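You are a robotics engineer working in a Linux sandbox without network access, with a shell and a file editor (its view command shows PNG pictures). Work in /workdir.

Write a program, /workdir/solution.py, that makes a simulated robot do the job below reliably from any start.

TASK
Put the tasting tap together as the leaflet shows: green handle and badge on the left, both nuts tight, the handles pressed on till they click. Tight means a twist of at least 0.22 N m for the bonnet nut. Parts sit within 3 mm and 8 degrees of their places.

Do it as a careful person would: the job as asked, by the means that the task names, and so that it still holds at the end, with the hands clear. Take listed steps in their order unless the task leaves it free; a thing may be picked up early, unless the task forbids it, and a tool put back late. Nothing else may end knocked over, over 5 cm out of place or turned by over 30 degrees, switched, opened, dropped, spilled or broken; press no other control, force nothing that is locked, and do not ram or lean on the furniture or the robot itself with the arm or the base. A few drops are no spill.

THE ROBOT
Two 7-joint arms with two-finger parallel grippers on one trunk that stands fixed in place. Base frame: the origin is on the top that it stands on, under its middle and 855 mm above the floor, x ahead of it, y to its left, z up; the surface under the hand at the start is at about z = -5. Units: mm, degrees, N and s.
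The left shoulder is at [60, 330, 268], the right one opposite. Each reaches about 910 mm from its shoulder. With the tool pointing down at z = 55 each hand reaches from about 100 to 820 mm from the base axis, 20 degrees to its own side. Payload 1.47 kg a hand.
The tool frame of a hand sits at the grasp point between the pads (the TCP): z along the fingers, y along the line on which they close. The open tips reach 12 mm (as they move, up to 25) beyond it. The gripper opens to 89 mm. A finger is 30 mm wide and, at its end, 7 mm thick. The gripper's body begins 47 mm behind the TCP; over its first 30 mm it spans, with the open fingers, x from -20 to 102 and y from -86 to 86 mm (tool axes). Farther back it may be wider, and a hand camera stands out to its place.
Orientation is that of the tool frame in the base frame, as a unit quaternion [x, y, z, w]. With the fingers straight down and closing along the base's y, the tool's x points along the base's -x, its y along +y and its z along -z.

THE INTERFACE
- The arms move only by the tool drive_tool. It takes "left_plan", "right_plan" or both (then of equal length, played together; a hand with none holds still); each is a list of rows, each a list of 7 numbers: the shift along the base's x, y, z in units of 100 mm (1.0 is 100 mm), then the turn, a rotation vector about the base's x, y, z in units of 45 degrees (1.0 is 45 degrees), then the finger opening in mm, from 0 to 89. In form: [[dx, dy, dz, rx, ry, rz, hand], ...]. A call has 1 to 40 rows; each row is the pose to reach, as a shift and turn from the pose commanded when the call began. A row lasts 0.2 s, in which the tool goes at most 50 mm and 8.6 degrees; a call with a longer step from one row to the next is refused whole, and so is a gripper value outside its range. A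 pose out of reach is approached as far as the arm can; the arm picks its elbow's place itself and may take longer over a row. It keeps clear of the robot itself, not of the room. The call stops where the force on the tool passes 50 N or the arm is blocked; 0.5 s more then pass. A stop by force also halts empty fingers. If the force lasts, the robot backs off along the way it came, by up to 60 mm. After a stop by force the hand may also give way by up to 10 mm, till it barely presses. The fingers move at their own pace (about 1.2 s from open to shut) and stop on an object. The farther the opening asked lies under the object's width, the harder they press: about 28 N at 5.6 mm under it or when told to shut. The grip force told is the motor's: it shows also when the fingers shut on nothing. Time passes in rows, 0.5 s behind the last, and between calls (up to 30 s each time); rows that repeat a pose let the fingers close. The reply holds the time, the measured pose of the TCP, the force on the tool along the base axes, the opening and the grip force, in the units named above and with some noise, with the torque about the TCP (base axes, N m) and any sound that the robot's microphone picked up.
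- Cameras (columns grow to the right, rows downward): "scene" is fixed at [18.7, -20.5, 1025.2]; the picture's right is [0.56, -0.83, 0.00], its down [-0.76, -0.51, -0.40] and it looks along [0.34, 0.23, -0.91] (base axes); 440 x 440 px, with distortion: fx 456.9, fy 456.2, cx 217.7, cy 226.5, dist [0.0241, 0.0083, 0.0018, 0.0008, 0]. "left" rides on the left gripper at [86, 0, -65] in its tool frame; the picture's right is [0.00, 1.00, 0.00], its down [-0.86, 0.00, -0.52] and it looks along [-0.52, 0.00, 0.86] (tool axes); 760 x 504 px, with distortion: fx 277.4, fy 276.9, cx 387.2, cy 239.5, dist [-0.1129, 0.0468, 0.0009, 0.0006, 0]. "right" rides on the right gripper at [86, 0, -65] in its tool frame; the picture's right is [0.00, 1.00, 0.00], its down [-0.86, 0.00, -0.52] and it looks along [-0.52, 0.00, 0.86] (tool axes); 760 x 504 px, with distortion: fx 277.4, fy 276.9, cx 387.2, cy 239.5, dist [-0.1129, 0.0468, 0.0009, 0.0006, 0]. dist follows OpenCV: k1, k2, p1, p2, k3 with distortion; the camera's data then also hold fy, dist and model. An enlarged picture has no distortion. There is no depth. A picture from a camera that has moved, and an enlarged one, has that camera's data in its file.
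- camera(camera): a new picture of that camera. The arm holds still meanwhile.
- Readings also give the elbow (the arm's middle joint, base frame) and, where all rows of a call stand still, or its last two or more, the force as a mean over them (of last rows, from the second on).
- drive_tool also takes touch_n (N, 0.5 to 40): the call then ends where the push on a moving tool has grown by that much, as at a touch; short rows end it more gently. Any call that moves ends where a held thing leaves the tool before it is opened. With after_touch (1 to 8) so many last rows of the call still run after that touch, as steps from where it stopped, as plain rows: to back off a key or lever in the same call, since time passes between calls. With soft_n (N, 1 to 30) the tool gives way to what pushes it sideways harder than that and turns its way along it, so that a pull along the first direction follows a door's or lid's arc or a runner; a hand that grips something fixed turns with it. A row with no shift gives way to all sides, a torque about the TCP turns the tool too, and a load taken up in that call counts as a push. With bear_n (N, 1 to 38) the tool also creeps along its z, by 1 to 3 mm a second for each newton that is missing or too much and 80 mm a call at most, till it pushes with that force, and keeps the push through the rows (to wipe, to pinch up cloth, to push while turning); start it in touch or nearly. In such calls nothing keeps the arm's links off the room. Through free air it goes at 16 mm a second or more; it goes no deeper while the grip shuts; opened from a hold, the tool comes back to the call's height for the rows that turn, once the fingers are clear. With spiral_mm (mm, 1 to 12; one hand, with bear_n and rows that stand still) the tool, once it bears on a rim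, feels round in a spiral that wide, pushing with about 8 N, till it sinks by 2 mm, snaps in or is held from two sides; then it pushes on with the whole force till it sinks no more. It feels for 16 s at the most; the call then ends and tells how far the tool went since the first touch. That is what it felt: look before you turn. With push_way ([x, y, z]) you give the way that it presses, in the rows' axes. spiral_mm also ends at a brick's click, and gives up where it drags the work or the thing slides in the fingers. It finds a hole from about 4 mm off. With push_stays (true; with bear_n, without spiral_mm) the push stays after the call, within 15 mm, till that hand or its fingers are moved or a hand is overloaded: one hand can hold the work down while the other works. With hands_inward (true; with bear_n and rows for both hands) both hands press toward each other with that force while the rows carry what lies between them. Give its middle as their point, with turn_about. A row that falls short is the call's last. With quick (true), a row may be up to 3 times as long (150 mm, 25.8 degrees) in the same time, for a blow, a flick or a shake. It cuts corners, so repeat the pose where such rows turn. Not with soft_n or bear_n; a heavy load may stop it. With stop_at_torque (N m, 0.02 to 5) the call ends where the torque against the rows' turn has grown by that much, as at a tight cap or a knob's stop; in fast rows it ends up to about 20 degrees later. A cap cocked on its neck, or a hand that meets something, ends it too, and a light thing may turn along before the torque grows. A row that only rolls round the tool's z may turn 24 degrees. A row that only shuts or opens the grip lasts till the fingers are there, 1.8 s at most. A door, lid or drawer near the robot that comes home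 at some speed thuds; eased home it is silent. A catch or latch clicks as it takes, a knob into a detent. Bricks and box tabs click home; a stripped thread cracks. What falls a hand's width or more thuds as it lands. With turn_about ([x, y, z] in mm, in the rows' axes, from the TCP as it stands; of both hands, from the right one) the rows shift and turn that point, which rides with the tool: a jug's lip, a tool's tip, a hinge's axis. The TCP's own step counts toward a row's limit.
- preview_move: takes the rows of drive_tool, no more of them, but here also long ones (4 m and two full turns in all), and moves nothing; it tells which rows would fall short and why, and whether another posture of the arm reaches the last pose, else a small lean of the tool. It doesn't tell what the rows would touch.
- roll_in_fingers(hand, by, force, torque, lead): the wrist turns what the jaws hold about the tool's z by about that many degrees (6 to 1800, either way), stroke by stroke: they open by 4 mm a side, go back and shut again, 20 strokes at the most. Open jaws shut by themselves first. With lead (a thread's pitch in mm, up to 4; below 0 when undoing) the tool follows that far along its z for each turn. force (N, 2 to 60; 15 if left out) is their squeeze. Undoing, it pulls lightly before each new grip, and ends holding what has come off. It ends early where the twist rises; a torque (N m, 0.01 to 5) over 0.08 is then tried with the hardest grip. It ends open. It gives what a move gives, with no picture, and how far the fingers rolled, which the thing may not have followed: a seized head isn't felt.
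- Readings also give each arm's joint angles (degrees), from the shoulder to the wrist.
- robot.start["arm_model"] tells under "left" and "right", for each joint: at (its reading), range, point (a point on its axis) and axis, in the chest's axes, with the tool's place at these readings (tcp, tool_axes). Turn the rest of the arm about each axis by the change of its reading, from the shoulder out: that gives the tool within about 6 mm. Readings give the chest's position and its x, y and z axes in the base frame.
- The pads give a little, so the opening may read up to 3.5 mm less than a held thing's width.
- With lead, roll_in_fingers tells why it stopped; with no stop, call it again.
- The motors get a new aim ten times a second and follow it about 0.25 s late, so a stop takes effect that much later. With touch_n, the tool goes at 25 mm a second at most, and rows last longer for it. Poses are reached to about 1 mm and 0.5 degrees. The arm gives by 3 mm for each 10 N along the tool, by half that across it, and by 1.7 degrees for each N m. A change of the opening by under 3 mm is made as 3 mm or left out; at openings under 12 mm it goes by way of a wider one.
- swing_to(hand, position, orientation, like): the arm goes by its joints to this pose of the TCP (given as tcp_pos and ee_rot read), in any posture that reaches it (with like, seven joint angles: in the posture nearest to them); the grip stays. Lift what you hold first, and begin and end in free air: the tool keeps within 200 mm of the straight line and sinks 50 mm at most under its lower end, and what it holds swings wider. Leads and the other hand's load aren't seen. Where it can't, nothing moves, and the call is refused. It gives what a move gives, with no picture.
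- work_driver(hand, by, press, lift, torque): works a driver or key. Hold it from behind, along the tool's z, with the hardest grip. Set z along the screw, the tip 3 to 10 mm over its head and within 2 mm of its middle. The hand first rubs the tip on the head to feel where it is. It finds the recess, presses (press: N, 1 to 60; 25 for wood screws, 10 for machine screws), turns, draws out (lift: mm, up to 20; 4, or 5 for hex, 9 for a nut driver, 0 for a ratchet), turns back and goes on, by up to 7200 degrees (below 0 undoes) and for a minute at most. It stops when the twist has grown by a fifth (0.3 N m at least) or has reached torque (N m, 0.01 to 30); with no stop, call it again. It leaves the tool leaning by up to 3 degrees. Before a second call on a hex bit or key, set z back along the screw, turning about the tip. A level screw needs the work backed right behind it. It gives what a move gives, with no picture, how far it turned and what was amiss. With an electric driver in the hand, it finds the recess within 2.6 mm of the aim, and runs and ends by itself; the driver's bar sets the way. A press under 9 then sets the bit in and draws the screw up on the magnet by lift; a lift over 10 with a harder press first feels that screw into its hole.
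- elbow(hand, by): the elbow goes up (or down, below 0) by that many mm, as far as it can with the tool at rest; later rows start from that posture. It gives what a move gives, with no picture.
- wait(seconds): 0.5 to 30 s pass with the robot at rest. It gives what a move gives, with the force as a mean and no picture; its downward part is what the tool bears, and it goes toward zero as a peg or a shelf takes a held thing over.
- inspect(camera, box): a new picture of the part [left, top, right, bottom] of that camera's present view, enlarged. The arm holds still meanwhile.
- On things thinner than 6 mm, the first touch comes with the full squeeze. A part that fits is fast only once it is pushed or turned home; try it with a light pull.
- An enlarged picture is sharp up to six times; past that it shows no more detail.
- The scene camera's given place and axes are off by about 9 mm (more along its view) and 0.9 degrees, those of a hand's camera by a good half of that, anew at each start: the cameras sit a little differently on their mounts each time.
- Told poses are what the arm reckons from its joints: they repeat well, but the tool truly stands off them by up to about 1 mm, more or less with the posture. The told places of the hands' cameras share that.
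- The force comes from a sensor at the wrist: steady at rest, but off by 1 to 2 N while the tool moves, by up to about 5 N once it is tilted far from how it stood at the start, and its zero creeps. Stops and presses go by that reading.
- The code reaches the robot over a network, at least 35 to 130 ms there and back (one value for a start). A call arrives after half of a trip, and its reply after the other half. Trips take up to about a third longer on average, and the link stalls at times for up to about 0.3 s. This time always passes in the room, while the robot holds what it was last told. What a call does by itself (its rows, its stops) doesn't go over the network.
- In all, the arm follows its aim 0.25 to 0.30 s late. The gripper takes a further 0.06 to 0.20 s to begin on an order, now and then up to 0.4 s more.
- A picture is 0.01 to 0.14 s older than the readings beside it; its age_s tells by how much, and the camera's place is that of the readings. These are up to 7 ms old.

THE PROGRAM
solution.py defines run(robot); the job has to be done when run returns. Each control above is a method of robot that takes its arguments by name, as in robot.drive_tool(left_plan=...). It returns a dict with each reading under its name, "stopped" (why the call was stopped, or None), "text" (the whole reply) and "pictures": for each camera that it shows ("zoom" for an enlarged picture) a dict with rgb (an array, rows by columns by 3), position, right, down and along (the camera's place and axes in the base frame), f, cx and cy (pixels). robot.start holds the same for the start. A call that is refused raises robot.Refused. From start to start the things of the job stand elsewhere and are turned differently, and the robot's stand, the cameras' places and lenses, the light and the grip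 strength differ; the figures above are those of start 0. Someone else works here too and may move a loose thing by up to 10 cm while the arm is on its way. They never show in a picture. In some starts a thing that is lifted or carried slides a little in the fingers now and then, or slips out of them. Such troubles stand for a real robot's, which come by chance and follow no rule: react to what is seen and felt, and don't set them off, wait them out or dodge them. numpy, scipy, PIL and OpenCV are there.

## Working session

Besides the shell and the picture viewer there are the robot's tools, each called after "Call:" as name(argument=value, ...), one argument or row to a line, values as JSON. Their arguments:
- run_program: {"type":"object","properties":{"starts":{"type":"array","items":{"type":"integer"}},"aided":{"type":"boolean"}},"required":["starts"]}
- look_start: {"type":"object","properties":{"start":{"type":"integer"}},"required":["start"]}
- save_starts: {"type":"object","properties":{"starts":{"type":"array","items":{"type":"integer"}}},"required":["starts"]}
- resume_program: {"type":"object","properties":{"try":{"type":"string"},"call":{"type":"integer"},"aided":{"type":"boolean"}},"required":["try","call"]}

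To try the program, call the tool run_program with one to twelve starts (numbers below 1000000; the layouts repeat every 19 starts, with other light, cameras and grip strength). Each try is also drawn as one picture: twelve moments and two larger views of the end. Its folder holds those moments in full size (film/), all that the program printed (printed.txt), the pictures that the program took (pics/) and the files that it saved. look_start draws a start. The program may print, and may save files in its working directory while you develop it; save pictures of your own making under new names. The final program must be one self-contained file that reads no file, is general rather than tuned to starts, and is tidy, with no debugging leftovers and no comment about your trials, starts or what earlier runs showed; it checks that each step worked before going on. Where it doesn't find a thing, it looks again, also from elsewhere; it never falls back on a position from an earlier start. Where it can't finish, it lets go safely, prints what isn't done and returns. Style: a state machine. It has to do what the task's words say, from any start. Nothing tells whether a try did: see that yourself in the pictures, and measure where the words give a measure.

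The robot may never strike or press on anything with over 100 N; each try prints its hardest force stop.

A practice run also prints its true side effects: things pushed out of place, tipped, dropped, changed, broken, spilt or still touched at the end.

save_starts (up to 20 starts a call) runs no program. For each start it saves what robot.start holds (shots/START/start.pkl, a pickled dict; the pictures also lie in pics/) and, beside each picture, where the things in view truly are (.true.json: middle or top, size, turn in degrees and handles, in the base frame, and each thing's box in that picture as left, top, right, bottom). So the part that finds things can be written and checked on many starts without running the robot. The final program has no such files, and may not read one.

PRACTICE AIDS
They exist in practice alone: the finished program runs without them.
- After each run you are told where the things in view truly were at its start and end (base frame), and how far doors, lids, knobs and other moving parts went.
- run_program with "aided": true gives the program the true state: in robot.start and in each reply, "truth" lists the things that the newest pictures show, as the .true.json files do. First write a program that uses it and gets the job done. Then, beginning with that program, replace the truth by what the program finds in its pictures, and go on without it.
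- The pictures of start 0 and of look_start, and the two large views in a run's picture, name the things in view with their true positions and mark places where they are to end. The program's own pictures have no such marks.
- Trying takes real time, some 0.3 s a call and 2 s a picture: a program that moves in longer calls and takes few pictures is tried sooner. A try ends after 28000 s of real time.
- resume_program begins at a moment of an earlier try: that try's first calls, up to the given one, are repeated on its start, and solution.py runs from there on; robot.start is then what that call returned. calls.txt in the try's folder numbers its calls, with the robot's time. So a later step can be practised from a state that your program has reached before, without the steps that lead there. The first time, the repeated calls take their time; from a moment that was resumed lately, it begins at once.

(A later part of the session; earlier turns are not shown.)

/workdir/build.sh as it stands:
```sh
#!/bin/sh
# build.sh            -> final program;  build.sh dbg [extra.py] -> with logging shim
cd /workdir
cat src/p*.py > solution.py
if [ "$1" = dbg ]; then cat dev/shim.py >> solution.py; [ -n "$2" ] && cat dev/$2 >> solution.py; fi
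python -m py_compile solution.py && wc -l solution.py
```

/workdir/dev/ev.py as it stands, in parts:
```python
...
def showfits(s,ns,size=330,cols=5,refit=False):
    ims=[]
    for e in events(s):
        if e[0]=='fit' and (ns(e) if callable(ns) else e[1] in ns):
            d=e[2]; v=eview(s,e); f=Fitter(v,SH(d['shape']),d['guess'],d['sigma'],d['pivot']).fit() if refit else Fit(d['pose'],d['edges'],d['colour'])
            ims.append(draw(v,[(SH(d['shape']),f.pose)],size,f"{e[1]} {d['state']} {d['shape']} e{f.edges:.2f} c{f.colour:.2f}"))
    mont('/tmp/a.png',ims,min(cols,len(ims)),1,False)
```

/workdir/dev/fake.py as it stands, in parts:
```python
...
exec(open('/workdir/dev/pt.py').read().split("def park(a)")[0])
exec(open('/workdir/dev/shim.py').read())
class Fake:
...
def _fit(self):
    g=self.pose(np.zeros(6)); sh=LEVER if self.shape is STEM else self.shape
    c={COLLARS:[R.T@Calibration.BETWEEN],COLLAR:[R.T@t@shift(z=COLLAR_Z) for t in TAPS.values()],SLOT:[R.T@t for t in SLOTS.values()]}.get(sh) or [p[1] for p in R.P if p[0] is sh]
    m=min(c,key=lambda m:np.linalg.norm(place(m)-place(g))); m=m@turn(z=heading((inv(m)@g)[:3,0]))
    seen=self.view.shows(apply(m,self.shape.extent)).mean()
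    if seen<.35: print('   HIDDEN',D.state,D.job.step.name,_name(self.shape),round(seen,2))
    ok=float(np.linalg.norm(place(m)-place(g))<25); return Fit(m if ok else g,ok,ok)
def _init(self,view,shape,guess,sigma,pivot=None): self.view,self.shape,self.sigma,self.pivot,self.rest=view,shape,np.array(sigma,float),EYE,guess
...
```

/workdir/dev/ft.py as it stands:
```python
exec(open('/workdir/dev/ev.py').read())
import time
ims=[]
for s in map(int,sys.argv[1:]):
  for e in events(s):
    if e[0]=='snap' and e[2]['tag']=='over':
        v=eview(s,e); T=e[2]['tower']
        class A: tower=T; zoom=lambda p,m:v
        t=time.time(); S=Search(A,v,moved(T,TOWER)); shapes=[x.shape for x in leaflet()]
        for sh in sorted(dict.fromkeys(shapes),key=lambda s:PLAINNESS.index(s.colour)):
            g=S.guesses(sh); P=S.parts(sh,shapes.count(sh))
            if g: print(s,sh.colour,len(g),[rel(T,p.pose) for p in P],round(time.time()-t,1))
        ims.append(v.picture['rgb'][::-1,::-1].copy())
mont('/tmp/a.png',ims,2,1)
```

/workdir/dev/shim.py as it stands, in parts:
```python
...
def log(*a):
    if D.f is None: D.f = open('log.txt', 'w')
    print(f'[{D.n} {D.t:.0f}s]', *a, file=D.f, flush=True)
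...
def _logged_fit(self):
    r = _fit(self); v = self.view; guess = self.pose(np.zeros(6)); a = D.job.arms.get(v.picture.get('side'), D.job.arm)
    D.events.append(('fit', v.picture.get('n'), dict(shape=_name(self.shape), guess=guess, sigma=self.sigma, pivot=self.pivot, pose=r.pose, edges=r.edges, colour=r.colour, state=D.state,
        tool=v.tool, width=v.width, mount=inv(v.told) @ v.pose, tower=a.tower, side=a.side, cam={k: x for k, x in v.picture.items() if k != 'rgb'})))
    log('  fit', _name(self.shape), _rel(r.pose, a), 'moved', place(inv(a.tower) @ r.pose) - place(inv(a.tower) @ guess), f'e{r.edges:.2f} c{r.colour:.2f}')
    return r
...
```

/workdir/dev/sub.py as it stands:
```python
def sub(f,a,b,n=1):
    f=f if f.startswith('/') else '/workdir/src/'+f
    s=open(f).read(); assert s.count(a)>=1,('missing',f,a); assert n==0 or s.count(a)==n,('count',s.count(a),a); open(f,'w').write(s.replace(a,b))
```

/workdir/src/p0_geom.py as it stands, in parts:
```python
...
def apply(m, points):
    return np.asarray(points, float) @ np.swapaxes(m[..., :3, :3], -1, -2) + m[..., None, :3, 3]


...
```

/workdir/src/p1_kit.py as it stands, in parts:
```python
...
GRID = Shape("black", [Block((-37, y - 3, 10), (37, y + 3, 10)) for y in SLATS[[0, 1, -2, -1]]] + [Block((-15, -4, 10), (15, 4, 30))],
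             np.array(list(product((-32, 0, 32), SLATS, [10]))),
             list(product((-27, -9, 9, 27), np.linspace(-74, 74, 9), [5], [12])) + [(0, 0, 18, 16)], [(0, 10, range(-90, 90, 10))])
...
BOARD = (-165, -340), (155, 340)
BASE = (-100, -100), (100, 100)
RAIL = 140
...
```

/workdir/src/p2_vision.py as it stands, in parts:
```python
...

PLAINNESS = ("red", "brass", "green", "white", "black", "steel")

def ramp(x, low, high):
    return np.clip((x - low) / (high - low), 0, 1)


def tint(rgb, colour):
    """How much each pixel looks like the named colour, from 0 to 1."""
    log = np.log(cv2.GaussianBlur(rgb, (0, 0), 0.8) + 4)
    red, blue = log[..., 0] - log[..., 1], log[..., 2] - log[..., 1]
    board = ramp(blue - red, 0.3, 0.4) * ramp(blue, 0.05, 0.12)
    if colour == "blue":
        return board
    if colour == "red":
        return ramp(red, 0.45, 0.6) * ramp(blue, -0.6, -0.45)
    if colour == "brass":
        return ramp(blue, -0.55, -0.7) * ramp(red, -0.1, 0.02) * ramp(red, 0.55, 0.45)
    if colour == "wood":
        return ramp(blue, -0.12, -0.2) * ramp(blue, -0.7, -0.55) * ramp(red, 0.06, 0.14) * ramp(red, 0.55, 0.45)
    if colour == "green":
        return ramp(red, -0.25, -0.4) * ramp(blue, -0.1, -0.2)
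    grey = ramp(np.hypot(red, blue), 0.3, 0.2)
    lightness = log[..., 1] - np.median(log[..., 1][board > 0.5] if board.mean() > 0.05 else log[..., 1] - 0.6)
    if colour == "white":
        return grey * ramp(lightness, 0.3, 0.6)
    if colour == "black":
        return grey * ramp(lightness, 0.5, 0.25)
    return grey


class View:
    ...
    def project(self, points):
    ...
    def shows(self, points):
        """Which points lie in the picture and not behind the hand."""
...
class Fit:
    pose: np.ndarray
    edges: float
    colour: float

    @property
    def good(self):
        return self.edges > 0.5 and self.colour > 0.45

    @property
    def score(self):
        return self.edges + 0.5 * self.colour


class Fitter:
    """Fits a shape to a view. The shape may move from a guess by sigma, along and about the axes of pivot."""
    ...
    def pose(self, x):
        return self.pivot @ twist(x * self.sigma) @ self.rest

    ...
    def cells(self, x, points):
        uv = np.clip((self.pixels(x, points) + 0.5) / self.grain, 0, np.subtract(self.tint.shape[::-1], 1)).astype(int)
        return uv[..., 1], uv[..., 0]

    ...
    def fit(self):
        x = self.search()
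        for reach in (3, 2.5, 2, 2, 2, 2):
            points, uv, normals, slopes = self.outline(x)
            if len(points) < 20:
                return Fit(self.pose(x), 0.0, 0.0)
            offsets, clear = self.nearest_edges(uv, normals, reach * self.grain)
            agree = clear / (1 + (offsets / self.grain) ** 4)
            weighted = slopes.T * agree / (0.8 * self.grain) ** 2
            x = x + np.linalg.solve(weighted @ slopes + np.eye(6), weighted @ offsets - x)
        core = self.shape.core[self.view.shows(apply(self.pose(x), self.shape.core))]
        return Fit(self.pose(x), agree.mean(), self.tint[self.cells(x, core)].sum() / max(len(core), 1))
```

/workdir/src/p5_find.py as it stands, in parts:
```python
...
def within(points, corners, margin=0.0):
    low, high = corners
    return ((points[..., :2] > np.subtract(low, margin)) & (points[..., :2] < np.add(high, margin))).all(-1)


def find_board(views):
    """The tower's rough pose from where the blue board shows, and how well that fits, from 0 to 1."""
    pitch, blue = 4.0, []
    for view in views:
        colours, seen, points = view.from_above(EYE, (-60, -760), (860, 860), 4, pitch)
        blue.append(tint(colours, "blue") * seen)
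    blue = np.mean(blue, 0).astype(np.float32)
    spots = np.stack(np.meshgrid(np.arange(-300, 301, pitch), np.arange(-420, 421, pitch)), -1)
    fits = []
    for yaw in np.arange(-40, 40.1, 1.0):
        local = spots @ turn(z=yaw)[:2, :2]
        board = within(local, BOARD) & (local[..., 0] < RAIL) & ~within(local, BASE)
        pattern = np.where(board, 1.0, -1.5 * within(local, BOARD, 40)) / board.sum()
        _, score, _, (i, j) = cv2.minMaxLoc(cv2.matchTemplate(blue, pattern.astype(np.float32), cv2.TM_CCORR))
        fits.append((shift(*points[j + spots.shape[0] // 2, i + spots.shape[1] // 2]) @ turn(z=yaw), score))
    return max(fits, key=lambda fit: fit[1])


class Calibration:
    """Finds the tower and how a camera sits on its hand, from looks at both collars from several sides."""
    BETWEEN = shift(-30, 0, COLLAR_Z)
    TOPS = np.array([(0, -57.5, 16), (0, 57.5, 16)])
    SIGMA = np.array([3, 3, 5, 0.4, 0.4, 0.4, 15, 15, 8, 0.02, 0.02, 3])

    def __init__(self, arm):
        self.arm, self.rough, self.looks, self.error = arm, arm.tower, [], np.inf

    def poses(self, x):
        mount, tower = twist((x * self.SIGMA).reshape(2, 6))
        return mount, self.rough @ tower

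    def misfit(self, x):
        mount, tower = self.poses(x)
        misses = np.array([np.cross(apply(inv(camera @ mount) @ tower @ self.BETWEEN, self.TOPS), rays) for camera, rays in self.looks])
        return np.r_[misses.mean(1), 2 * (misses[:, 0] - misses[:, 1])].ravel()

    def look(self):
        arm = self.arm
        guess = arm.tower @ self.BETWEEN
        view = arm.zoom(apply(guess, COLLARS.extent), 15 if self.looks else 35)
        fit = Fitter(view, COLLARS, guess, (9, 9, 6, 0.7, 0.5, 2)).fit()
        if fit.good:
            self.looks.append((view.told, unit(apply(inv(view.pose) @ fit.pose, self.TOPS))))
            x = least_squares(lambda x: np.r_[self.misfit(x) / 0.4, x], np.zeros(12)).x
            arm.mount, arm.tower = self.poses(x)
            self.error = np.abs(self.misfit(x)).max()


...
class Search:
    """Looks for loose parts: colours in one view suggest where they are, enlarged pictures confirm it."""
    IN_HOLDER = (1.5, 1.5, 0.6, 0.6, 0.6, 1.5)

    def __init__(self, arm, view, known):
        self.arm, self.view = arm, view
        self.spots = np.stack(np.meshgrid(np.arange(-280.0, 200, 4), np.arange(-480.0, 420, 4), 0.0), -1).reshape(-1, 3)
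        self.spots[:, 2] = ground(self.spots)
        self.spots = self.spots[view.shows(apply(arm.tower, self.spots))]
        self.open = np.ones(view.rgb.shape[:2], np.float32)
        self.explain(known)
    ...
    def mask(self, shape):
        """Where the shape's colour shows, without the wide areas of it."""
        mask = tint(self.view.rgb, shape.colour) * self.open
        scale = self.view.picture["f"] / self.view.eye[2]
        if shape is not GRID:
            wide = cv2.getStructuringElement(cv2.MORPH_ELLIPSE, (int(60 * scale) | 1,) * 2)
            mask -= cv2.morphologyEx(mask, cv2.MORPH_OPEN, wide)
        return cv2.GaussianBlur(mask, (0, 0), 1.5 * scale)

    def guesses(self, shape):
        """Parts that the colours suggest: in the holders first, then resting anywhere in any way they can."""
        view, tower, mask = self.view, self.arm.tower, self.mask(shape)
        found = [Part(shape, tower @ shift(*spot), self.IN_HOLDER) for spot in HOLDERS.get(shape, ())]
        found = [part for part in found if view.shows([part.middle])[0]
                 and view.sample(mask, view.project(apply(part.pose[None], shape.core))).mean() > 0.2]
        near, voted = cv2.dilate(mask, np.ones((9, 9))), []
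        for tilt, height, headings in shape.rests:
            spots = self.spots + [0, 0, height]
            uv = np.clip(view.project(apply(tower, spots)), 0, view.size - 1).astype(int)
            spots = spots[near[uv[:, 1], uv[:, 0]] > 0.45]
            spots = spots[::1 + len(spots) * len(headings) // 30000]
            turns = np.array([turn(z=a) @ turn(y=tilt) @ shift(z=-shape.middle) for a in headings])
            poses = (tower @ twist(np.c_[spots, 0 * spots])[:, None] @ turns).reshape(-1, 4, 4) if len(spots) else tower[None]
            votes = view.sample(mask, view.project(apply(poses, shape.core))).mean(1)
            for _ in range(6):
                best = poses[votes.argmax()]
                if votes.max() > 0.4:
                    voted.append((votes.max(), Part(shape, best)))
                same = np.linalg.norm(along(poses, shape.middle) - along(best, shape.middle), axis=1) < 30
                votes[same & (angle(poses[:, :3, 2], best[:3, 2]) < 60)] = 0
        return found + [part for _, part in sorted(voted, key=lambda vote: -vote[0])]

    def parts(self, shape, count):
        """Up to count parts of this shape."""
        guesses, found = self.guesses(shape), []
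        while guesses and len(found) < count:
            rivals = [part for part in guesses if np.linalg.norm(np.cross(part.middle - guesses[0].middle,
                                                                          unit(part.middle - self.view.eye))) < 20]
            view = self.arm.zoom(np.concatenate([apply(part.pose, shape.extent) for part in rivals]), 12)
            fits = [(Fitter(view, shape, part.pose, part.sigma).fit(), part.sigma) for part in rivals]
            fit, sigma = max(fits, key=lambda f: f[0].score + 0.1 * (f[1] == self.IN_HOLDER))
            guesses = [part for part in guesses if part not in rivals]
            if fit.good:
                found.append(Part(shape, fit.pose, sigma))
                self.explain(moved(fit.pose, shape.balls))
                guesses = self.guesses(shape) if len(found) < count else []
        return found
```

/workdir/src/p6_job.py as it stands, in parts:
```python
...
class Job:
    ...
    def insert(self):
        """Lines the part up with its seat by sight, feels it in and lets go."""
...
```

View /tmp/a.png

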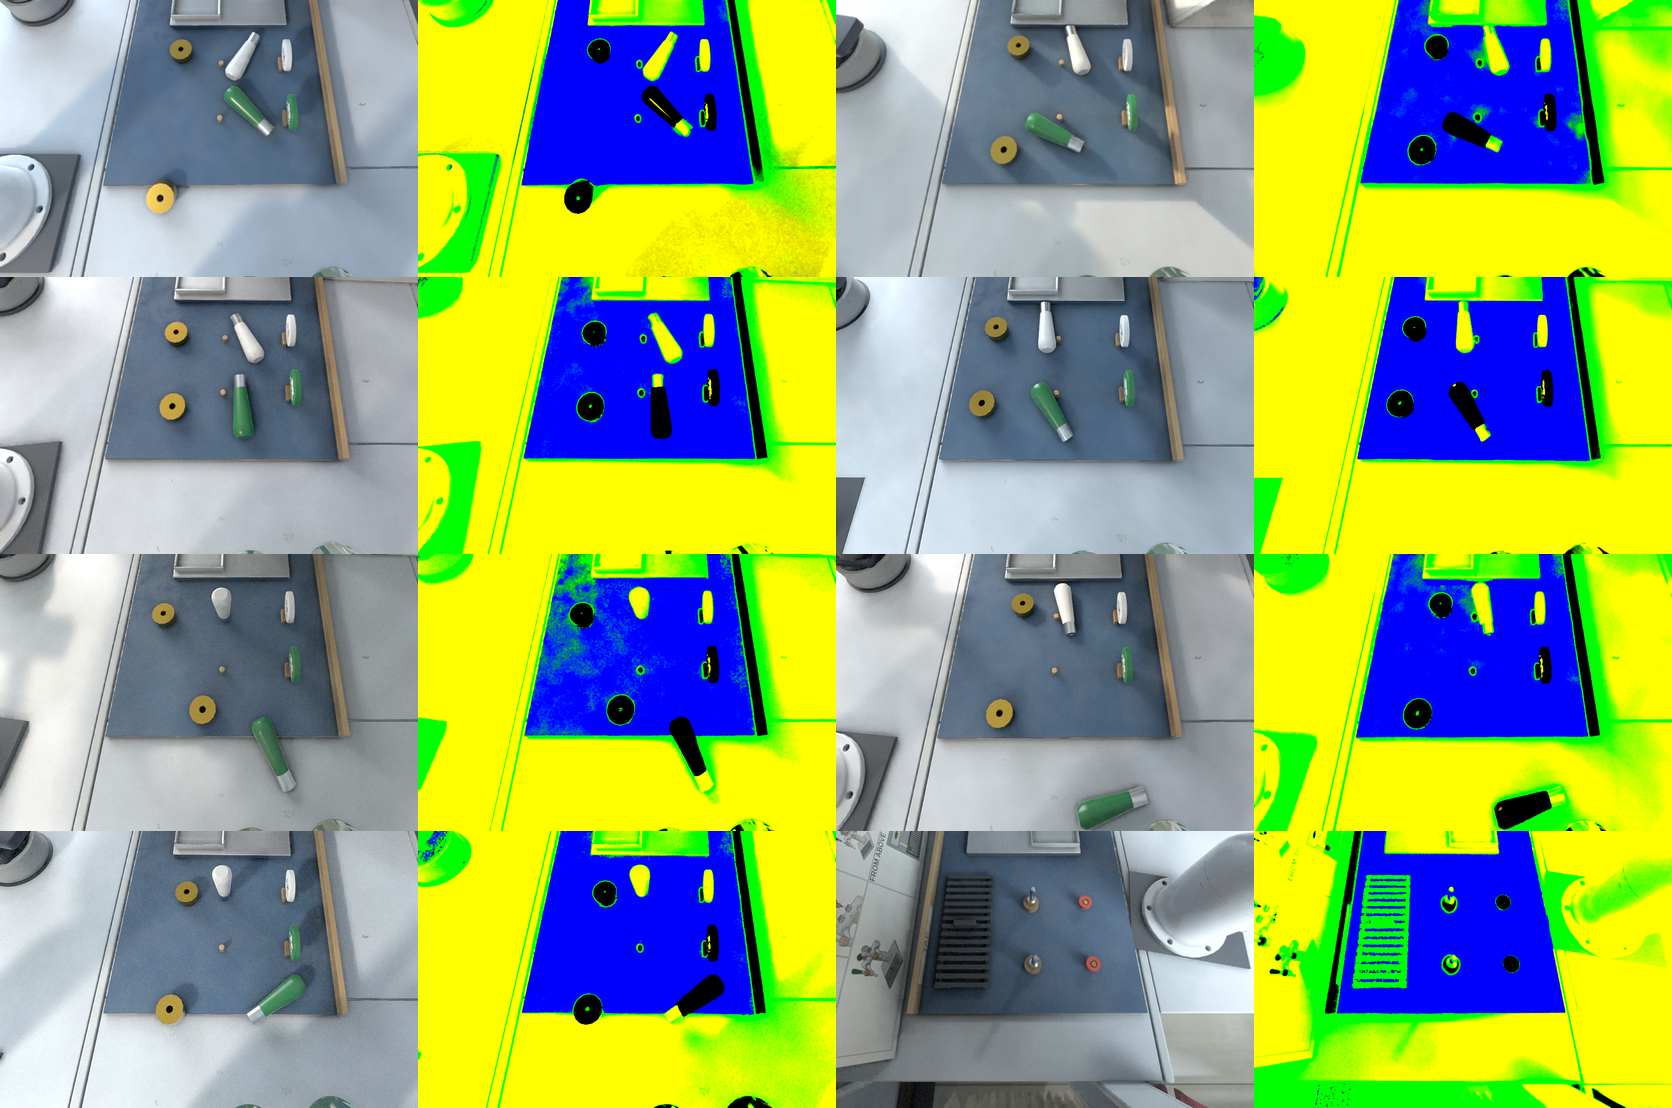

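```bash
cd /workdir && python - <<'E'
import sys; sys.path.insert(0,'/workdir/dev')
from sub import sub
sub('p5_find.py','''        """Where the shape's colour shows, without the wide areas of it."""
        mask = tint(self.view.rgb, shape.colour) * self.open
        scale = self.view.picture["f"] / self.view.eye[2]
        if shape is not GRID:
            wide = cv2.getStructuringElement(cv2.MORPH_ELLIPSE, (int(60 * scale) | 1,) * 2)
            mask -= cv2.morphologyEx(mask, cv2.MORPH_OPEN, wide)
        return cv2.GaussianBlur(mask, (0, 0), 1.5 * scale)
''','''        """Where the shape's colour shows. Shades of grey tell something only against the blue board."""
        mask = tint(self.view.rgb, shape.colour) * self.open
        if shape.colour in GREYS:
            blue = within(self.spots, BOARD, -6) & ~within(self.spots, BASE, 6) & (self.spots[:, 0] < RAIL)
            board = np.zeros_like(mask)
            u, v = self.view.project(apply(self.arm.tower, self.spots[blue])).astype(int).T
            board[v, u] = 1
            mask *= cv2.morphologyEx(board, cv2.MORPH_CLOSE, np.ones((13, 13)))
        return cv2.GaussianBlur(mask, (0, 0), 1.5 * self.view.picture["f"] / self.view.eye[2])
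''')
sub('p2_vision.py','''PLAINNESS = ("red", "brass", "green", "white", "black", "steel")''','''GREYS = ("white", "black", "steel")
PLAINNESS = ("red", "brass", "green", *GREYS)''')
sub('p2_vision.py','''    if colour == "wood":
        return ramp(blue, -0.12, -0.2) * ramp(blue, -0.7, -0.55) * ramp(red, 0.06, 0.14) * ramp(red, 0.55, 0.45)
''','')
sub('p5_find.py','IN_HOLDER = (1.5, 1.5, 0.6, 0.6, 0.6, 1.5)','IN_HOLDER = (2.5, 2.5, 0.3, 0.4, 0.4, 1.5)')
sub('p5_find.py','[3, 3, 5, 0.4,','[3, 3, 7, 0.4,')
sub('p5_find.py','''shape.core))).mean() > 0.2]''','''shape.core))).mean() > 0.1]''')
sub('p5_find.py','''            fits = [(Fitter(view, shape, part.pose, part.sigma).fit(), part.sigma) for part in rivals]
            fit, sigma = max(fits, key=lambda f: f[0].score + 0.1 * (f[1] == self.IN_HOLDER))
''','''            fits = []
            for part in rivals:
                fits.append((Fitter(view, shape, part.pose, part.sigma).fit(), part.sigma))
                if fits[-1][0].good and part.sigma == self.IN_HOLDER:
                    break
            fit, sigma = max(fits, key=lambda f: f[0].score)
''')
E
python dev/ft.py 34 29 26 | cut -c1-150; ./build.sh dbg
```

```text
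34 brass 10 ['(-87.0,-310.0,-2.5 tilt 14.5@-18)', '(-64.8,-150.2,-2.3 tilt 0.8@-127)'] 1.7
34 green 10 ['(89.4,-254.7,-0.1 tilt 0.4@127)'] 1.8
34 green 8 ['(102.9,-401.9,-4.0 tilt 88.7@-165)'] 2.3
34 white 11 ['(88.9,-170.2,0.0 tilt 0.3@-4)'] 2.4
34 white 10 ['(2.1,-160.8,0.1 tilt 0.5@110)'] 2.6
34 steel 12 ['(13.2,-189.3,3.5 tilt 19.0@-84)', '(12.6,-187.9,-0.7 tilt 3.3@-67)'] 4.3
34 red 4 ['(-95.3,189.2,12.0 tilt 0.0@-108)', '(-95.2,278.8,12.0 tilt 0.0@16)'] 0.3
34 black 6 ['(88.8,224.5,1.2 tilt 0.3@145)'] 0.6
34 steel 11 ['(-10.1,189.1,-0.0 tilt 0.3@106)', '(-10.8,277.8,-0.0 tilt 1.0@66)'] 1.0
29 brass 10 ['(-113.8,-269.8,-2.6 tilt 0.5@-65)', '(-109.4,-153.1,-1.3 tilt 0.2@-17)'] 1.6
29 green 11 ['(90.1,-254.1,-0.1 tilt 0.7@180)'] 1.7
29 green 9 ['(8.3,-313.5,6.7 tilt 85.1@125)'] 2.3
29 white 11 ['(89.5,-169.4,-0.0 tilt 0.2@-19)'] 2.5
29 white 9 ['(-34.4,-108.3,12.4 tilt 86.4@-84)'] 3.1
29 red 4 ['(-94.4,189.3,12.0 tilt 0.1@-150)', '(-94.5,278.9,12.0 tilt 0.0@-115)'] 0.3
29 black 6 ['(89.7,224.5,0.8 tilt 0.8@159)'] 0.6
29 steel 10 ['(-9.6,189.2,-0.0 tilt 0.2@74)', '(-9.7,278.6,-0.0 tilt 0.4@96)'] 1.0
26 brass 10 ['(-86.8,-298.1,-2.2 tilt 14.9@-21)', '(-79.2,-142.8,-2.6 tilt 2.0@-76)'] 1.6
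26 green 11 ['(91.3,-255.2,-0.1 tilt 0.5@120)'] 1.8
26 green 8 ['(23.3,-294.8,11.4 tilt 87.7@155)'] 2.4
26 white 11 ['(90.7,-170.3,0.0 tilt 0.4@21)'] 2.6
26 white 8 ['(2.2,-108.9,13.4 tilt 86.2@-74)'] 3.1
26 steel 10 [] 4.6
26 red 4 ['(-96.1,188.6,12.0 tilt 0.0@-9)', '(-96.2,278.4,12.0 tilt 0.1@-25)'] 0.3
26 black 6 ['(88.4,224.0,0.3 tilt 1.8@19)'] 0.6
26 steel 14 ['(-10.8,188.9,-0.0 tilt 0.2@158)', '(-12.0,277.6,-0.0 tilt 1.0@60)'] 1.0
1449 solution.py
```

```bash
cd /workdir && python - <<'E'
import sys; sys.path.insert(0,'/workdir/dev')
from sub import sub
sub('p2_vision.py','''    edges: float
    colour: float

    @property
    def good(self):
        return self.edges > 0.5 and self.colour > 0.45

    @property
    def score(self):
        return self.edges + 0.5 * self.colour
''','''    edges: float        # share of the outline that the picture bears out
    colour: float       # share of the core that has the right colour
    stray: float        # distance from the guess, in sigmas

    @property
    def score(self):
        return self.edges - 0.3 * (1 - self.colour) ** 2 - 0.008 * self.stray ** 2

    @property
    def good(self):
        return self.score > 0.45
''')
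sub('p2_vision.py','Fit(self.pose(x), 0.0, 0.0)','Fit(self.pose(x), 0.0, 0.0, 0.0)')
sub('p2_vision.py','self.tint[self.cells(x, core)].sum() / max(len(core), 1))','self.tint[self.cells(x, core)].sum() / max(len(core), 1), np.linalg.norm(x))')
sub('/workdir/dev/fake.py','Fit(m if ok else g,ok,ok)','Fit(m if ok else g,ok,ok,0)')
sub('/workdir/dev/ev.py',"d['edges'],d['colour'])","d['edges'],d['colour'],0)")
sub('/workdir/dev/shim.py',"c{r.colour:.2f}')","c{r.colour:.2f} s{r.score:.2f}')")
E
./build.sh dbg
```

```text
1450 solution.py
```

Call:
run_program(
  starts=[51,46],
  aided=true,
)

```text
start 51: the program ran to its end; ended at 303 s after 214 calls; force stops 0; side effects: none; picture: runs/020_start51/film.png
truly, at the start (base frame, mm): drip grid middle [517.0, 141.0, 14.0], turned -105.0 degrees; tap lever middle [435.0, 220.0, 37.0], turned -105.0 degrees; seal ring middle [352.0, 242.0, 14.0], turned -105.0 degrees; tap badge middle [394.0, -322.0, 31.0], turned -105.0 degrees; tap lever middle [411.0, 133.0, 37.0], turned -105.0 degrees; seal ring middle [329.0, 155.0, 14.0], turned -105.0 degrees; tap badge middle [415.0, -240.0, 31.0], turned -105.0 degrees; bonnet nut middle [227.0, -190.0, 9.0], turned -105.0 degrees; tap handle middle [297.0, -297.0, 41.0], turned -105.0 degrees; bonnet nut middle [227.0, -276.0, 9.0], turned -128.0 degrees; tap handle middle [319.0, -215.0, 41.0], turned -105.0 degrees; crown cap middle [279.0, -515.0, 263.0], turned -91.0 degrees; crown cap middle [375.0, -533.0, 263.0], turned -67.0 degrees; tap tower middle [372.0, -53.0, 101.0], turned -105.0 degrees; blue work board middle [367.0, -52.0, 8.0], turned -105.0 degrees; beer bottle middle [279.0, -515.0, 128.0], turned -91.0 degrees
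truly, at the end (base frame, mm): drip grid middle [320.0, -39.0, 26.0], turned -105.0 degrees; tap lever middle [329.0, -101.0, 197.0], turned -105.0 degrees; seal ring middle [352.0, 242.0, 14.0], turned -105.0 degrees; tap badge middle [394.0, -322.0, 31.0], turned -105.0 degrees; tap lever middle [358.0, 11.0, 197.0], turned -111.0 degrees; seal ring middle [358.0, 12.0, 194.0], turned -142.0 degrees; tap badge middle [415.0, -240.0, 31.0], turned -105.0 degrees; bonnet nut middle [227.0, -190.0, 9.0], turned -105.0 degrees; tap handle middle [297.0, -297.0, 41.0], turned -105.0 degrees; bonnet nut middle [227.0, -276.0, 9.0], turned -128.0 degrees; tap handle middle [319.0, -215.0, 41.0], turned -105.0 degrees; crown cap middle [375.0, -533.0, 263.0], turned -67.0 degrees; beer bottle middle [279.0, -515.0, 128.0], turned -91.0 degrees; beer bottle middle [375.0, -533.0, 128.0], turned -67.0 degrees; tap tower middle [372.0, -53.0, 101.0], turned -105.0 degrees; right curtain middle [345.0, 579.0, 349.0], slid to 644.6 (shut 0.0, open 806.0)
truly, parts that move: ring pull turns from 0 (shut) to 85 (open) degrees: -0 at the start, -0 to -0 on the way, -0 at the end; right curtain slides from 0 (shut) to 806 (open) mm: 644.6 at the start, 644.6 to 644.6 on the way, 644.6 at the end
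GRASP: the fingers missed the drip grid
INSERT: the right lever doesn't go in
INSERT: the left seal ring doesn't go in
INSERT: the left seal ring doesn't go in
INSERT: the left seal ring doesn't go in
INSERT: the left seal ring doesn't go in
SET_DOWN: the left arm finds no way
CHECK: the left seal ring isn't on its seat
APPROACH: the left seal ring is out of reach
APPROACH: the left seal ring is out of reach
Not done: left seal ring, right seal ring, left bonnet nut, right bonnet nut, green badge, white badge, green handle, white handle

start 46: the program ran to its end; ended at 282 s after 203 calls; force stops 0; side effects: none; picture: runs/020_start46/film.png
truly, at the start (base frame, mm): drip grid middle [514.0, 245.0, 17.0], turned -96.0 degrees; tap lever middle [419.0, 309.0, 39.0], turned -96.0 degrees; seal ring middle [335.0, 318.0, 17.0], turned -96.0 degrees; tap badge middle [467.0, -233.0, 34.0], turned -96.0 degrees; tap lever middle [411.0, 220.0, 39.0], turned -96.0 degrees; seal ring middle [326.0, 228.0, 17.0], turned -96.0 degrees; tap badge middle [475.0, -148.0, 34.0], turned -96.0 degrees; bonnet nut middle [299.0, -125.0, 12.0], turned 69.0 degrees; tap handle middle [392.0, -244.0, 13.0], turned 89.0 degrees; bonnet nut middle [296.0, -237.0, 12.0], turned -18.0 degrees; tap handle middle [408.0, -141.0, 13.0], turned 111.0 degrees; tap tower middle [402.0, 30.0, 104.0], turned -96.0 degrees; crown cap middle [384.0, -442.0, 266.0], turned -82.0 degrees; crown cap middle [482.0, -443.0, 266.0], turned -58.0 degrees; blue work board middle [397.0, 30.0, 10.0], turned -96.0 degrees; beer bottle middle [384.0, -442.0, 130.0], turned -82.0 degrees
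truly, at the end (base frame, mm): drip grid middle [347.0, 36.0, 29.0], turned -95.0 degrees; tap lever middle [366.0, -25.0, 199.0], turned -168.0 degrees; seal ring middle [335.0, 318.0, 17.0], turned -96.0 degrees; tap badge middle [467.0, -233.0, 34.0], turned -96.0 degrees; tap lever middle [377.0, 91.0, 199.0], turned -98.0 degrees; seal ring middle [378.0, 90.0, 197.0], turned -139.0 degrees; tap badge middle [475.0, -148.0, 34.0], turned -96.0 degrees; bonnet nut middle [299.0, -125.0, 12.0], turned 69.0 degrees; tap handle middle [395.0, -243.0, 13.0], turned 13.0 degrees; bonnet nut middle [296.0, -237.0, 12.0], turned -18.0 degrees; tap handle middle [411.0, -139.0, 13.0], turned 34.0 degrees; crown cap middle [384.0, -442.0, 266.0], turned -82.0 degrees; crown cap middle [482.0, -443.0, 266.0], turned -58.0 degrees; beer bottle middle [384.0, -442.0, 130.0], turned -82.0 degrees; beer bottle middle [482.0, -443.0, 130.0], turned -58.0 degrees; tap tower middle [402.0, 30.0, 104.0], turned -96.0 degrees
truly, parts that move: ring pull turns from 0 (shut) to 85 (open) degrees: -0 at the start, -0 to -0 on the way, -0 at the end; right curtain slides from 0 (shut) to 806 (open) mm: 644.6 at the start, 644.6 to 644.6 on the way, 644.6 at the end
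GRASP: the right lever is no longer where it was
GRASP: the right lever is no longer where it was
CHECK: the left seal ring isn't on its seat
APPROACH: the left seal ring is out of reach
APPROACH: the left seal ring is out of reach
APPROACH: the left seal ring is out of reach
APPROACH: the left seal ring is out of reach
APPROACH: the left seal ring is out of reach
APPROACH: the left seal ring is out of reach
APPROACH: the left seal ring is out of reach
Not done: left seal ring, right seal ring, left bonnet nut, right bonnet nut, green badge, white badge, green handle, white handle
```

```bash
cd /workdir
cat > dev/lg.sh <<'E'
# lg.sh START [sed range]: compact log of the newest run of that start
f=$(ls -d /workdir/runs/*_start$1 | tail -1)/log.txt
sed -n "${2:-1,\$}p" $f | sed -E 's/head pan, tilt: \[[^]]*\]//; s/ q \[[^]]*\]//; s/ x@-?[0-9]+//; s/stopped: (the )?force on the tool changed by as much.*/TOUCH/; s/ +/ /g; s/tilt /t/; s/ [0-9]+s\]/]/; s/.touch_n.: /T/' | cut -c1-${3:-150}
E
sh dev/lg.sh 51 '/STATE grasp/,/STATE set_down/' | awk '/STATE find/{s=1} /STATE (grasp|recover)/{s=0} !s' | head -112
```

```text
[40] STATE grasp drip grid
[41] fit GRID (90.1,225.2,0.4 t0.4@-155) moved [ 0.5 0.4 -0.2] e0.80 c1.00 s0.79
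[42] drive l (71.7,225.4,76.1 t14.1@-178) F [-0.1 0.1 0. ] w 27.9 
[43] drive l (72.2,225.1,41.4 t14.2@-178) F [0. 0. 0.2] w 27.9 {T5} 
[44] drive l (71.9,225.1,41.1 t14.5@-180) F [0.1 0.1 0.4] w 0.0 
[45] drive l (71.9,225.1,41.1 t14.5@-180) F [0. 0. 0.1] w 14.0 
[46] drive l (72.4,225.2,110.8 t14.5@-180) F [-0.2 0.1 -0.3] w 14.0 
[46] TROUBLE grasp drip grid Trouble('the fingers missed the drip grid')
[46] STATE recover drip grid
[47] drive l (72.3,224.7,171.1 t14.5@-180) F [0.1 0.1 0.3] w 14.0 
[48] drive l (72.5,225.0,170.9 t14.5@-180) F [-0.1 0.2 0.2] w 40.0 
[57] STATE grasp drip grid
[58] fit GRID (103.0,252.4,0.3 t0.3@-147) moved [ 1.3 -0.1 -2. ] e0.81 c1.00 s0.80
[59] drive l (84.4,252.4,75.3 t14.4@-179) F [-0.1 0.2 -0.1] w 27.9 
[60] drive l (85.3,252.4,41.1 t14.5@-179) F [0. 0.3 0.1] w 27.9 {T5} 
[61] drive l (85.3,252.4,41.1 t14.5@-179) F [-0.2 0. 0.2] w 8.1 
[62] drive l (85.2,252.4,41.1 t14.5@-179) F [ 0. -0.1 0.1] w 8.1 
[63] drive l (85.4,252.2,71.0 t14.4@-179) F [ 0. -0.1 -0.4] w 8.1 
[64] drive l (85.4,252.0,110.9 t14.4@-179) F [-0.1 0. -0.6] w 8.1 
[64] STATE carry drip grid
[65] fit GRID (102.3,252.4,69.5 t0.6@170) moved [-0.8 0.4 -0.5] e0.79 c1.00 s0.77
[66] drive l (84.7,252.5,260.0 t14.5@-179) F [ 0.1 -0.1 -0.3] w 8.1 
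[67] swing l (-117.3,-0.2,287.3 t13.6@-179) F [ 0.1 0. -0.3] w 8.1 dq 2 
[68] drive l (-118.0,-0.4,77.4 t13.6@-179) F [ 0.1 0. -0.4] w 8.1 
[68] STATE insert drip grid
[69] fit GRID (-102.2,-0.2,36.0 t1.1@15) moved [-0.6 -0.2 0.3] e0.65 c0.96 s0.65
[70] drive l (-118.3,-0.2,77.0 t14.6@-179) F [ 0. 0. -0.2] w 8.1 
[71] drive l (-71.8,-0.5,77.6 t14.7@-179) F [ 0.1 0.1 -0.3] w 8.1 {T5} 
[72] drive l (-71.7,-0.3,53.2 t14.6@-179) F [-0.3 0.7 2.7] w 8.1 {T5} 
[73] drive l (-72.0,-0.2,51.7 t14.5@-179) F [-0.1 0. 0.2] w 22.0 
[74] drive l (-72.0,-0.3,77.3 t14.6@-180) F [0.1 0. 0.2] w 22.0 
[75] drive l (-118.1,0.2,77.5 t14.6@-179) F [0.2 0.1 0.1] w 22.0 
[75] STATE check drip grid
[76] fit GRID (-55.1,-0.1,12.3 t0.8@87) moved [ 0.4 -0.1 0.3] e0.84 c1.00 s0.84
[85] STATE grasp left lever
[86] fit LEVER (-10.1,189.4,-0.5 t0.6@84) moved [-0.4 -0.5 -0.4] e0.70 c0.75 s0.66
[87] drive l (-10.8,190.5,110.8 t0.5@108) F [-0.1 0.1 0. ] w 27.9 
[88] drive l (-10.1,189.8,75.7 t0.5@108) F [ 0.1 -0.1 0.3] w 27.9 {T5} 
[89] drive l (-10.1,189.9,75.5 t0.8@71) F [0.1 0. 0.2] w 8.1 
[90] drive l (-10.1,189.8,75.5 t0.8@71) F [ 0.2 -0.1 0.1] w 8.1 
[91] drive l (-10.0,190.1,105.7 t0.8@71) F [-0.1 0. -0.3] w 8.1 
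[92] drive l (-10.3,190.7,146.5 t0.8@71) F [ 0.2 -0.2 -0.5] w 8.1 
[92] STATE carry left lever
[93] fit LEVER (-10.7,189.2,68.0 t1.5@-109) moved [-0.4 -1. -2.6] e0.76 c1.00 s0.71
[94] swing l (-28.9,60.4,324.9 t2.3@75) F [ 0.1 -0.1 -0.5] w 8.1 dq 2 
[95] drive l (-29.2,61.1,294.7 t2.3@75) F [ 0. -0.1 -0.3] w 8.1 
[95] STATE insert left lever
[96] fit COLLAR (-30.1,57.9,175.8 t0.0@94) moved [-0.1 0.4 -0.2] e0.96 c0.90 s0.94
[97] fit LEVER (-31.0,56.5,215.9 t1.0@75) moved [-0.9 -1.1 -0.4] e0.78 c1.00 s0.78
[98] drive l (-28.7,60.7,294.4 t1.2@67) F [ 0.1 0. -0.2] w 8.1 
[99] drive l (-28.9,60.2,263.7 t1.8@71) F [-1.2 -1.1 -0.4] w 8.1 {T5} stopped in row 19 (left hand): the force on the tool changed by as much as was a
[100] drive l (-29.1,59.8,239.5 t1.5@77) F [-0.8 -0.6 0.4] w 8.1 {T5} stopped in row 14 (left hand): the force on the tool changed by as much as was a
[101] drive l (-29.1,61.1,239.2 t1.5@77) F [0. 0. 0.2] w 22.0 
[102] drive l (-29.1,61.2,295.3 t1.5@77) F [-0.2 0. 0.1] w 22.0 
[102] STATE check left lever
[103] fit STEM (-29.5,58.7,158.4 t1.7@-114) moved [ 0.5 1.2 -1.6] e0.87 c1.00 s0.86
[111] STATE grasp right lever
[112] fit LEVER (-10.5,279.6,-0.6 t0.4@39) moved [-0.4 -0.2 -0.4] e0.76 c0.92 s0.74
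[113] drive l (-9.9,280.1,110.8 t0.4@41) F [0.2 0. 0.1] w 27.9 
[114] drive l (-9.8,280.1,75.7 t0.4@41) F [0.3 0. 0.1] w 27.9 {T5} 
[115] drive l (-10.0,280.0,75.6 t0.4@41) F [ 0. 0.3 -0.1] w 8.1 
[116] drive l (-9.9,280.1,75.6 t0.4@41) F [ 0.2 -0.1 0. ] w 8.1 
[117] drive l (-10.2,280.0,106.5 t0.4@41) F [ 0.1 -0.1 -0.7] w 8.1 
[118] drive l (-10.7,280.1,145.9 t0.4@41) F [ 0.1 0. -0.5] w 8.1 
[118] STATE carry right lever
[119] fit LEVER (-11.6,279.8,66.9 t1.5@-152) moved [-0.4 0.2 -2.7] e0.74 c1.00 s0.70
[120] drive l (-11.0,280.4,235.5 t0.5@37) F [ 0.1 0. -0.7] w 8.1 
[121] swing l (-27.2,-55.2,294.7 t1.7@26) F [-0.1 0. -0.5] w 8.1 dq 1 
[121] STATE insert right lever
[122] fit COLLAR (-30.2,-57.9,175.8 t0.0@94) moved [-0.2 -0.4 -0.2] e0.94 c0.96 s0.92
[123] fit LEVER (-32.0,-57.2,214.4 t0.3@34) moved [-2.1 -0.9 -1.3] e0.62 c1.00 s0.60
[124] drive l (-26.1,-56.2,295.6 t1.7@26) F [ 0. -0.2 -0.4] w 8.1 
[125] drive l (-26.5,-56.4,265.8 t2.1@26) F [-0.8 -0.5 0.1] w 8.1 {T5} stopped in row 18 (left hand): the force on the tool changed by as much as was 
[126] drive l (-26.3,-56.3,265.7 t1.6@22) F [ 0. -0.2 -0.4] w 8.1 {T5} stopped in row 3 (left hand): the force on the tool changed by as much as was a
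[126] TROUBLE insert right lever Trouble("the right lever doesn't go in")
[126] STATE recover right lever
[127] drive l (-26.0,-55.9,325.9 t1.6@18) F [ 0.1 0. -0.6] w 8.1 
[127] STATE carry right lever
[128] fit LEVER (-30.1,-57.5,246.2 t0.6@8) moved [0.7 0. 0.6] e0.67 c1.00 s0.66
[129] swing l (-26.9,-56.5,295.6 t1.0@22) F [ 0.2 0.1 -0.3] w 8.1 dq 2 
[129] STATE insert right lever
[130] fit COLLAR (-30.1,-58.1,175.8 t0.0@94) moved [-0.1 -0.6 -0.2] e0.96 c0.96 s0.94
[131] fit LEVER (-32.4,-58.8,214.9 t0.7@35) moved [-2.3 -0.9 -1. ] e0.58 c1.00 s0.56
[132] drive l (-25.6,-56.5,296.6 t0.4@-11) F [ 0. -0.1 -0.6] w 8.1 
[133] drive l (-25.4,-56.6,267.7 t0.5@-4) F [-0.1 -0.2 0.7] w 8.1 {T5} stopped in row 18 (left hand): the force on the tool changed by as much as was 
[134] drive l (-25.3,-56.7,267.7 t0.5@-4) F [ 0. -0.2 0.5] w 8.1 {T5} stopped in row 3 (left hand): the force on the tool changed by as much as was as
[135] drive l (-29.5,-58.4,235.6 t0.8@-41) F [0.1 0. 0.5] w 8.1 {'bear_n': 10, 'push_way': [0, 0, -1], 'spiral_mm': 3} the left tool went since the fi
[136] drive l (-29.5,-58.4,235.6 t0.6@-46) F [ 0. -0.2 0.1] w 22.0 
[137] drive l (-26.1,-56.3,296.3 t0.2@-22) F [ 0.1 -0.1 -0.2] w 22.0 
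[137] STATE check right lever
[138] fit STEM (-28.6,-57.2,158.6 t1.6@-161) moved [ 1.4 0.3 -1.4] e0.72 c1.00 s0.70
[144] STATE grasp left seal ring
[145] fit RING (-95.8,189.9,10.5 t0.9@-146) moved [-1.1 -0. -1.2] e0.78 c1.00 s0.63
[146] drive l (-96.4,189.3,69.2 t0.9@-134) F [ 0.1 -0.2 0.1] w 38.7 
[147] drive l (-96.0,189.6,34.2 t0.9@-134) F [0.2 0. 0.1] w 38.7 {T5} 
[148] drive l (-96.0,189.6,34.1 t0.9@-134) F [ 0.3 -0.2 0.1] w 19.6 
[149] drive l (-96.0,189.6,34.1 t0.9@-134) F [ 0.2 -0.2 0. ] w 19.6 
[150] drive l (-96.6,189.5,64.3 t0.9@-134) F [ 0. -0.2 -0.3] w 19.6 
[151] drive l (-95.8,189.8,104.8 t0.9@-134) F [ 0.2 -0.1 -0.1] w 19.6 
[151] STATE carry left seal ring
[152] fit RING (-97.1,189.1,79.4 t0.7@-172) moved [-1.5 -1. -1.9] e0.94 c0.70 s0.89
[153] drive l (-96.6,189.8,193.1 t0.9@-134) F [ 0.2 -0.3 -0.3] w 19.6 
[154] swing l (-28.2,55.7,307.6 t0.6@-143) F [ 0. -0.2 -0.2] w 19.6 dq 4 
[155] drive l (-28.2,56.6,277.7 t0.7@-121) F [ 0. -0.8 0.1] w 19.6 
[155] STATE insert left seal ring
[156] fit COLLAR (-29.9,58.1,175.8 t0.0@94) moved [ 0.1 0.6 -0.2] e0.81 c0.81 s0.77
[157] fit RING (-29.9,57.6,251.3 t0.4@-54) moved [-0.2 0.3 -0.9] e0.94 c0.61 s0.89
[158] drive l (-28.2,56.9,278.2 t0.7@-171) F [ 0.1 -0.1 0. ] w 19.6 
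[159] drive l (-27.9,56.9,256.9 t0.6@-169) F [ 0. -0.2 0.5] w 19.6 {T5} stopped in row 14 (left hand): the force on the tool changed by as much as was
[160] drive l (-28.0,57.1,256.8 t0.6@-169) F [ 0. -0.4 0.5] w 19.2 {T5} stopped in row 4 (left hand): the force on the tool changed by as much as was 
[160] TROUBLE insert left seal ring Trouble("the left seal ring doesn't go in")
[160] STATE recover left seal ring
```

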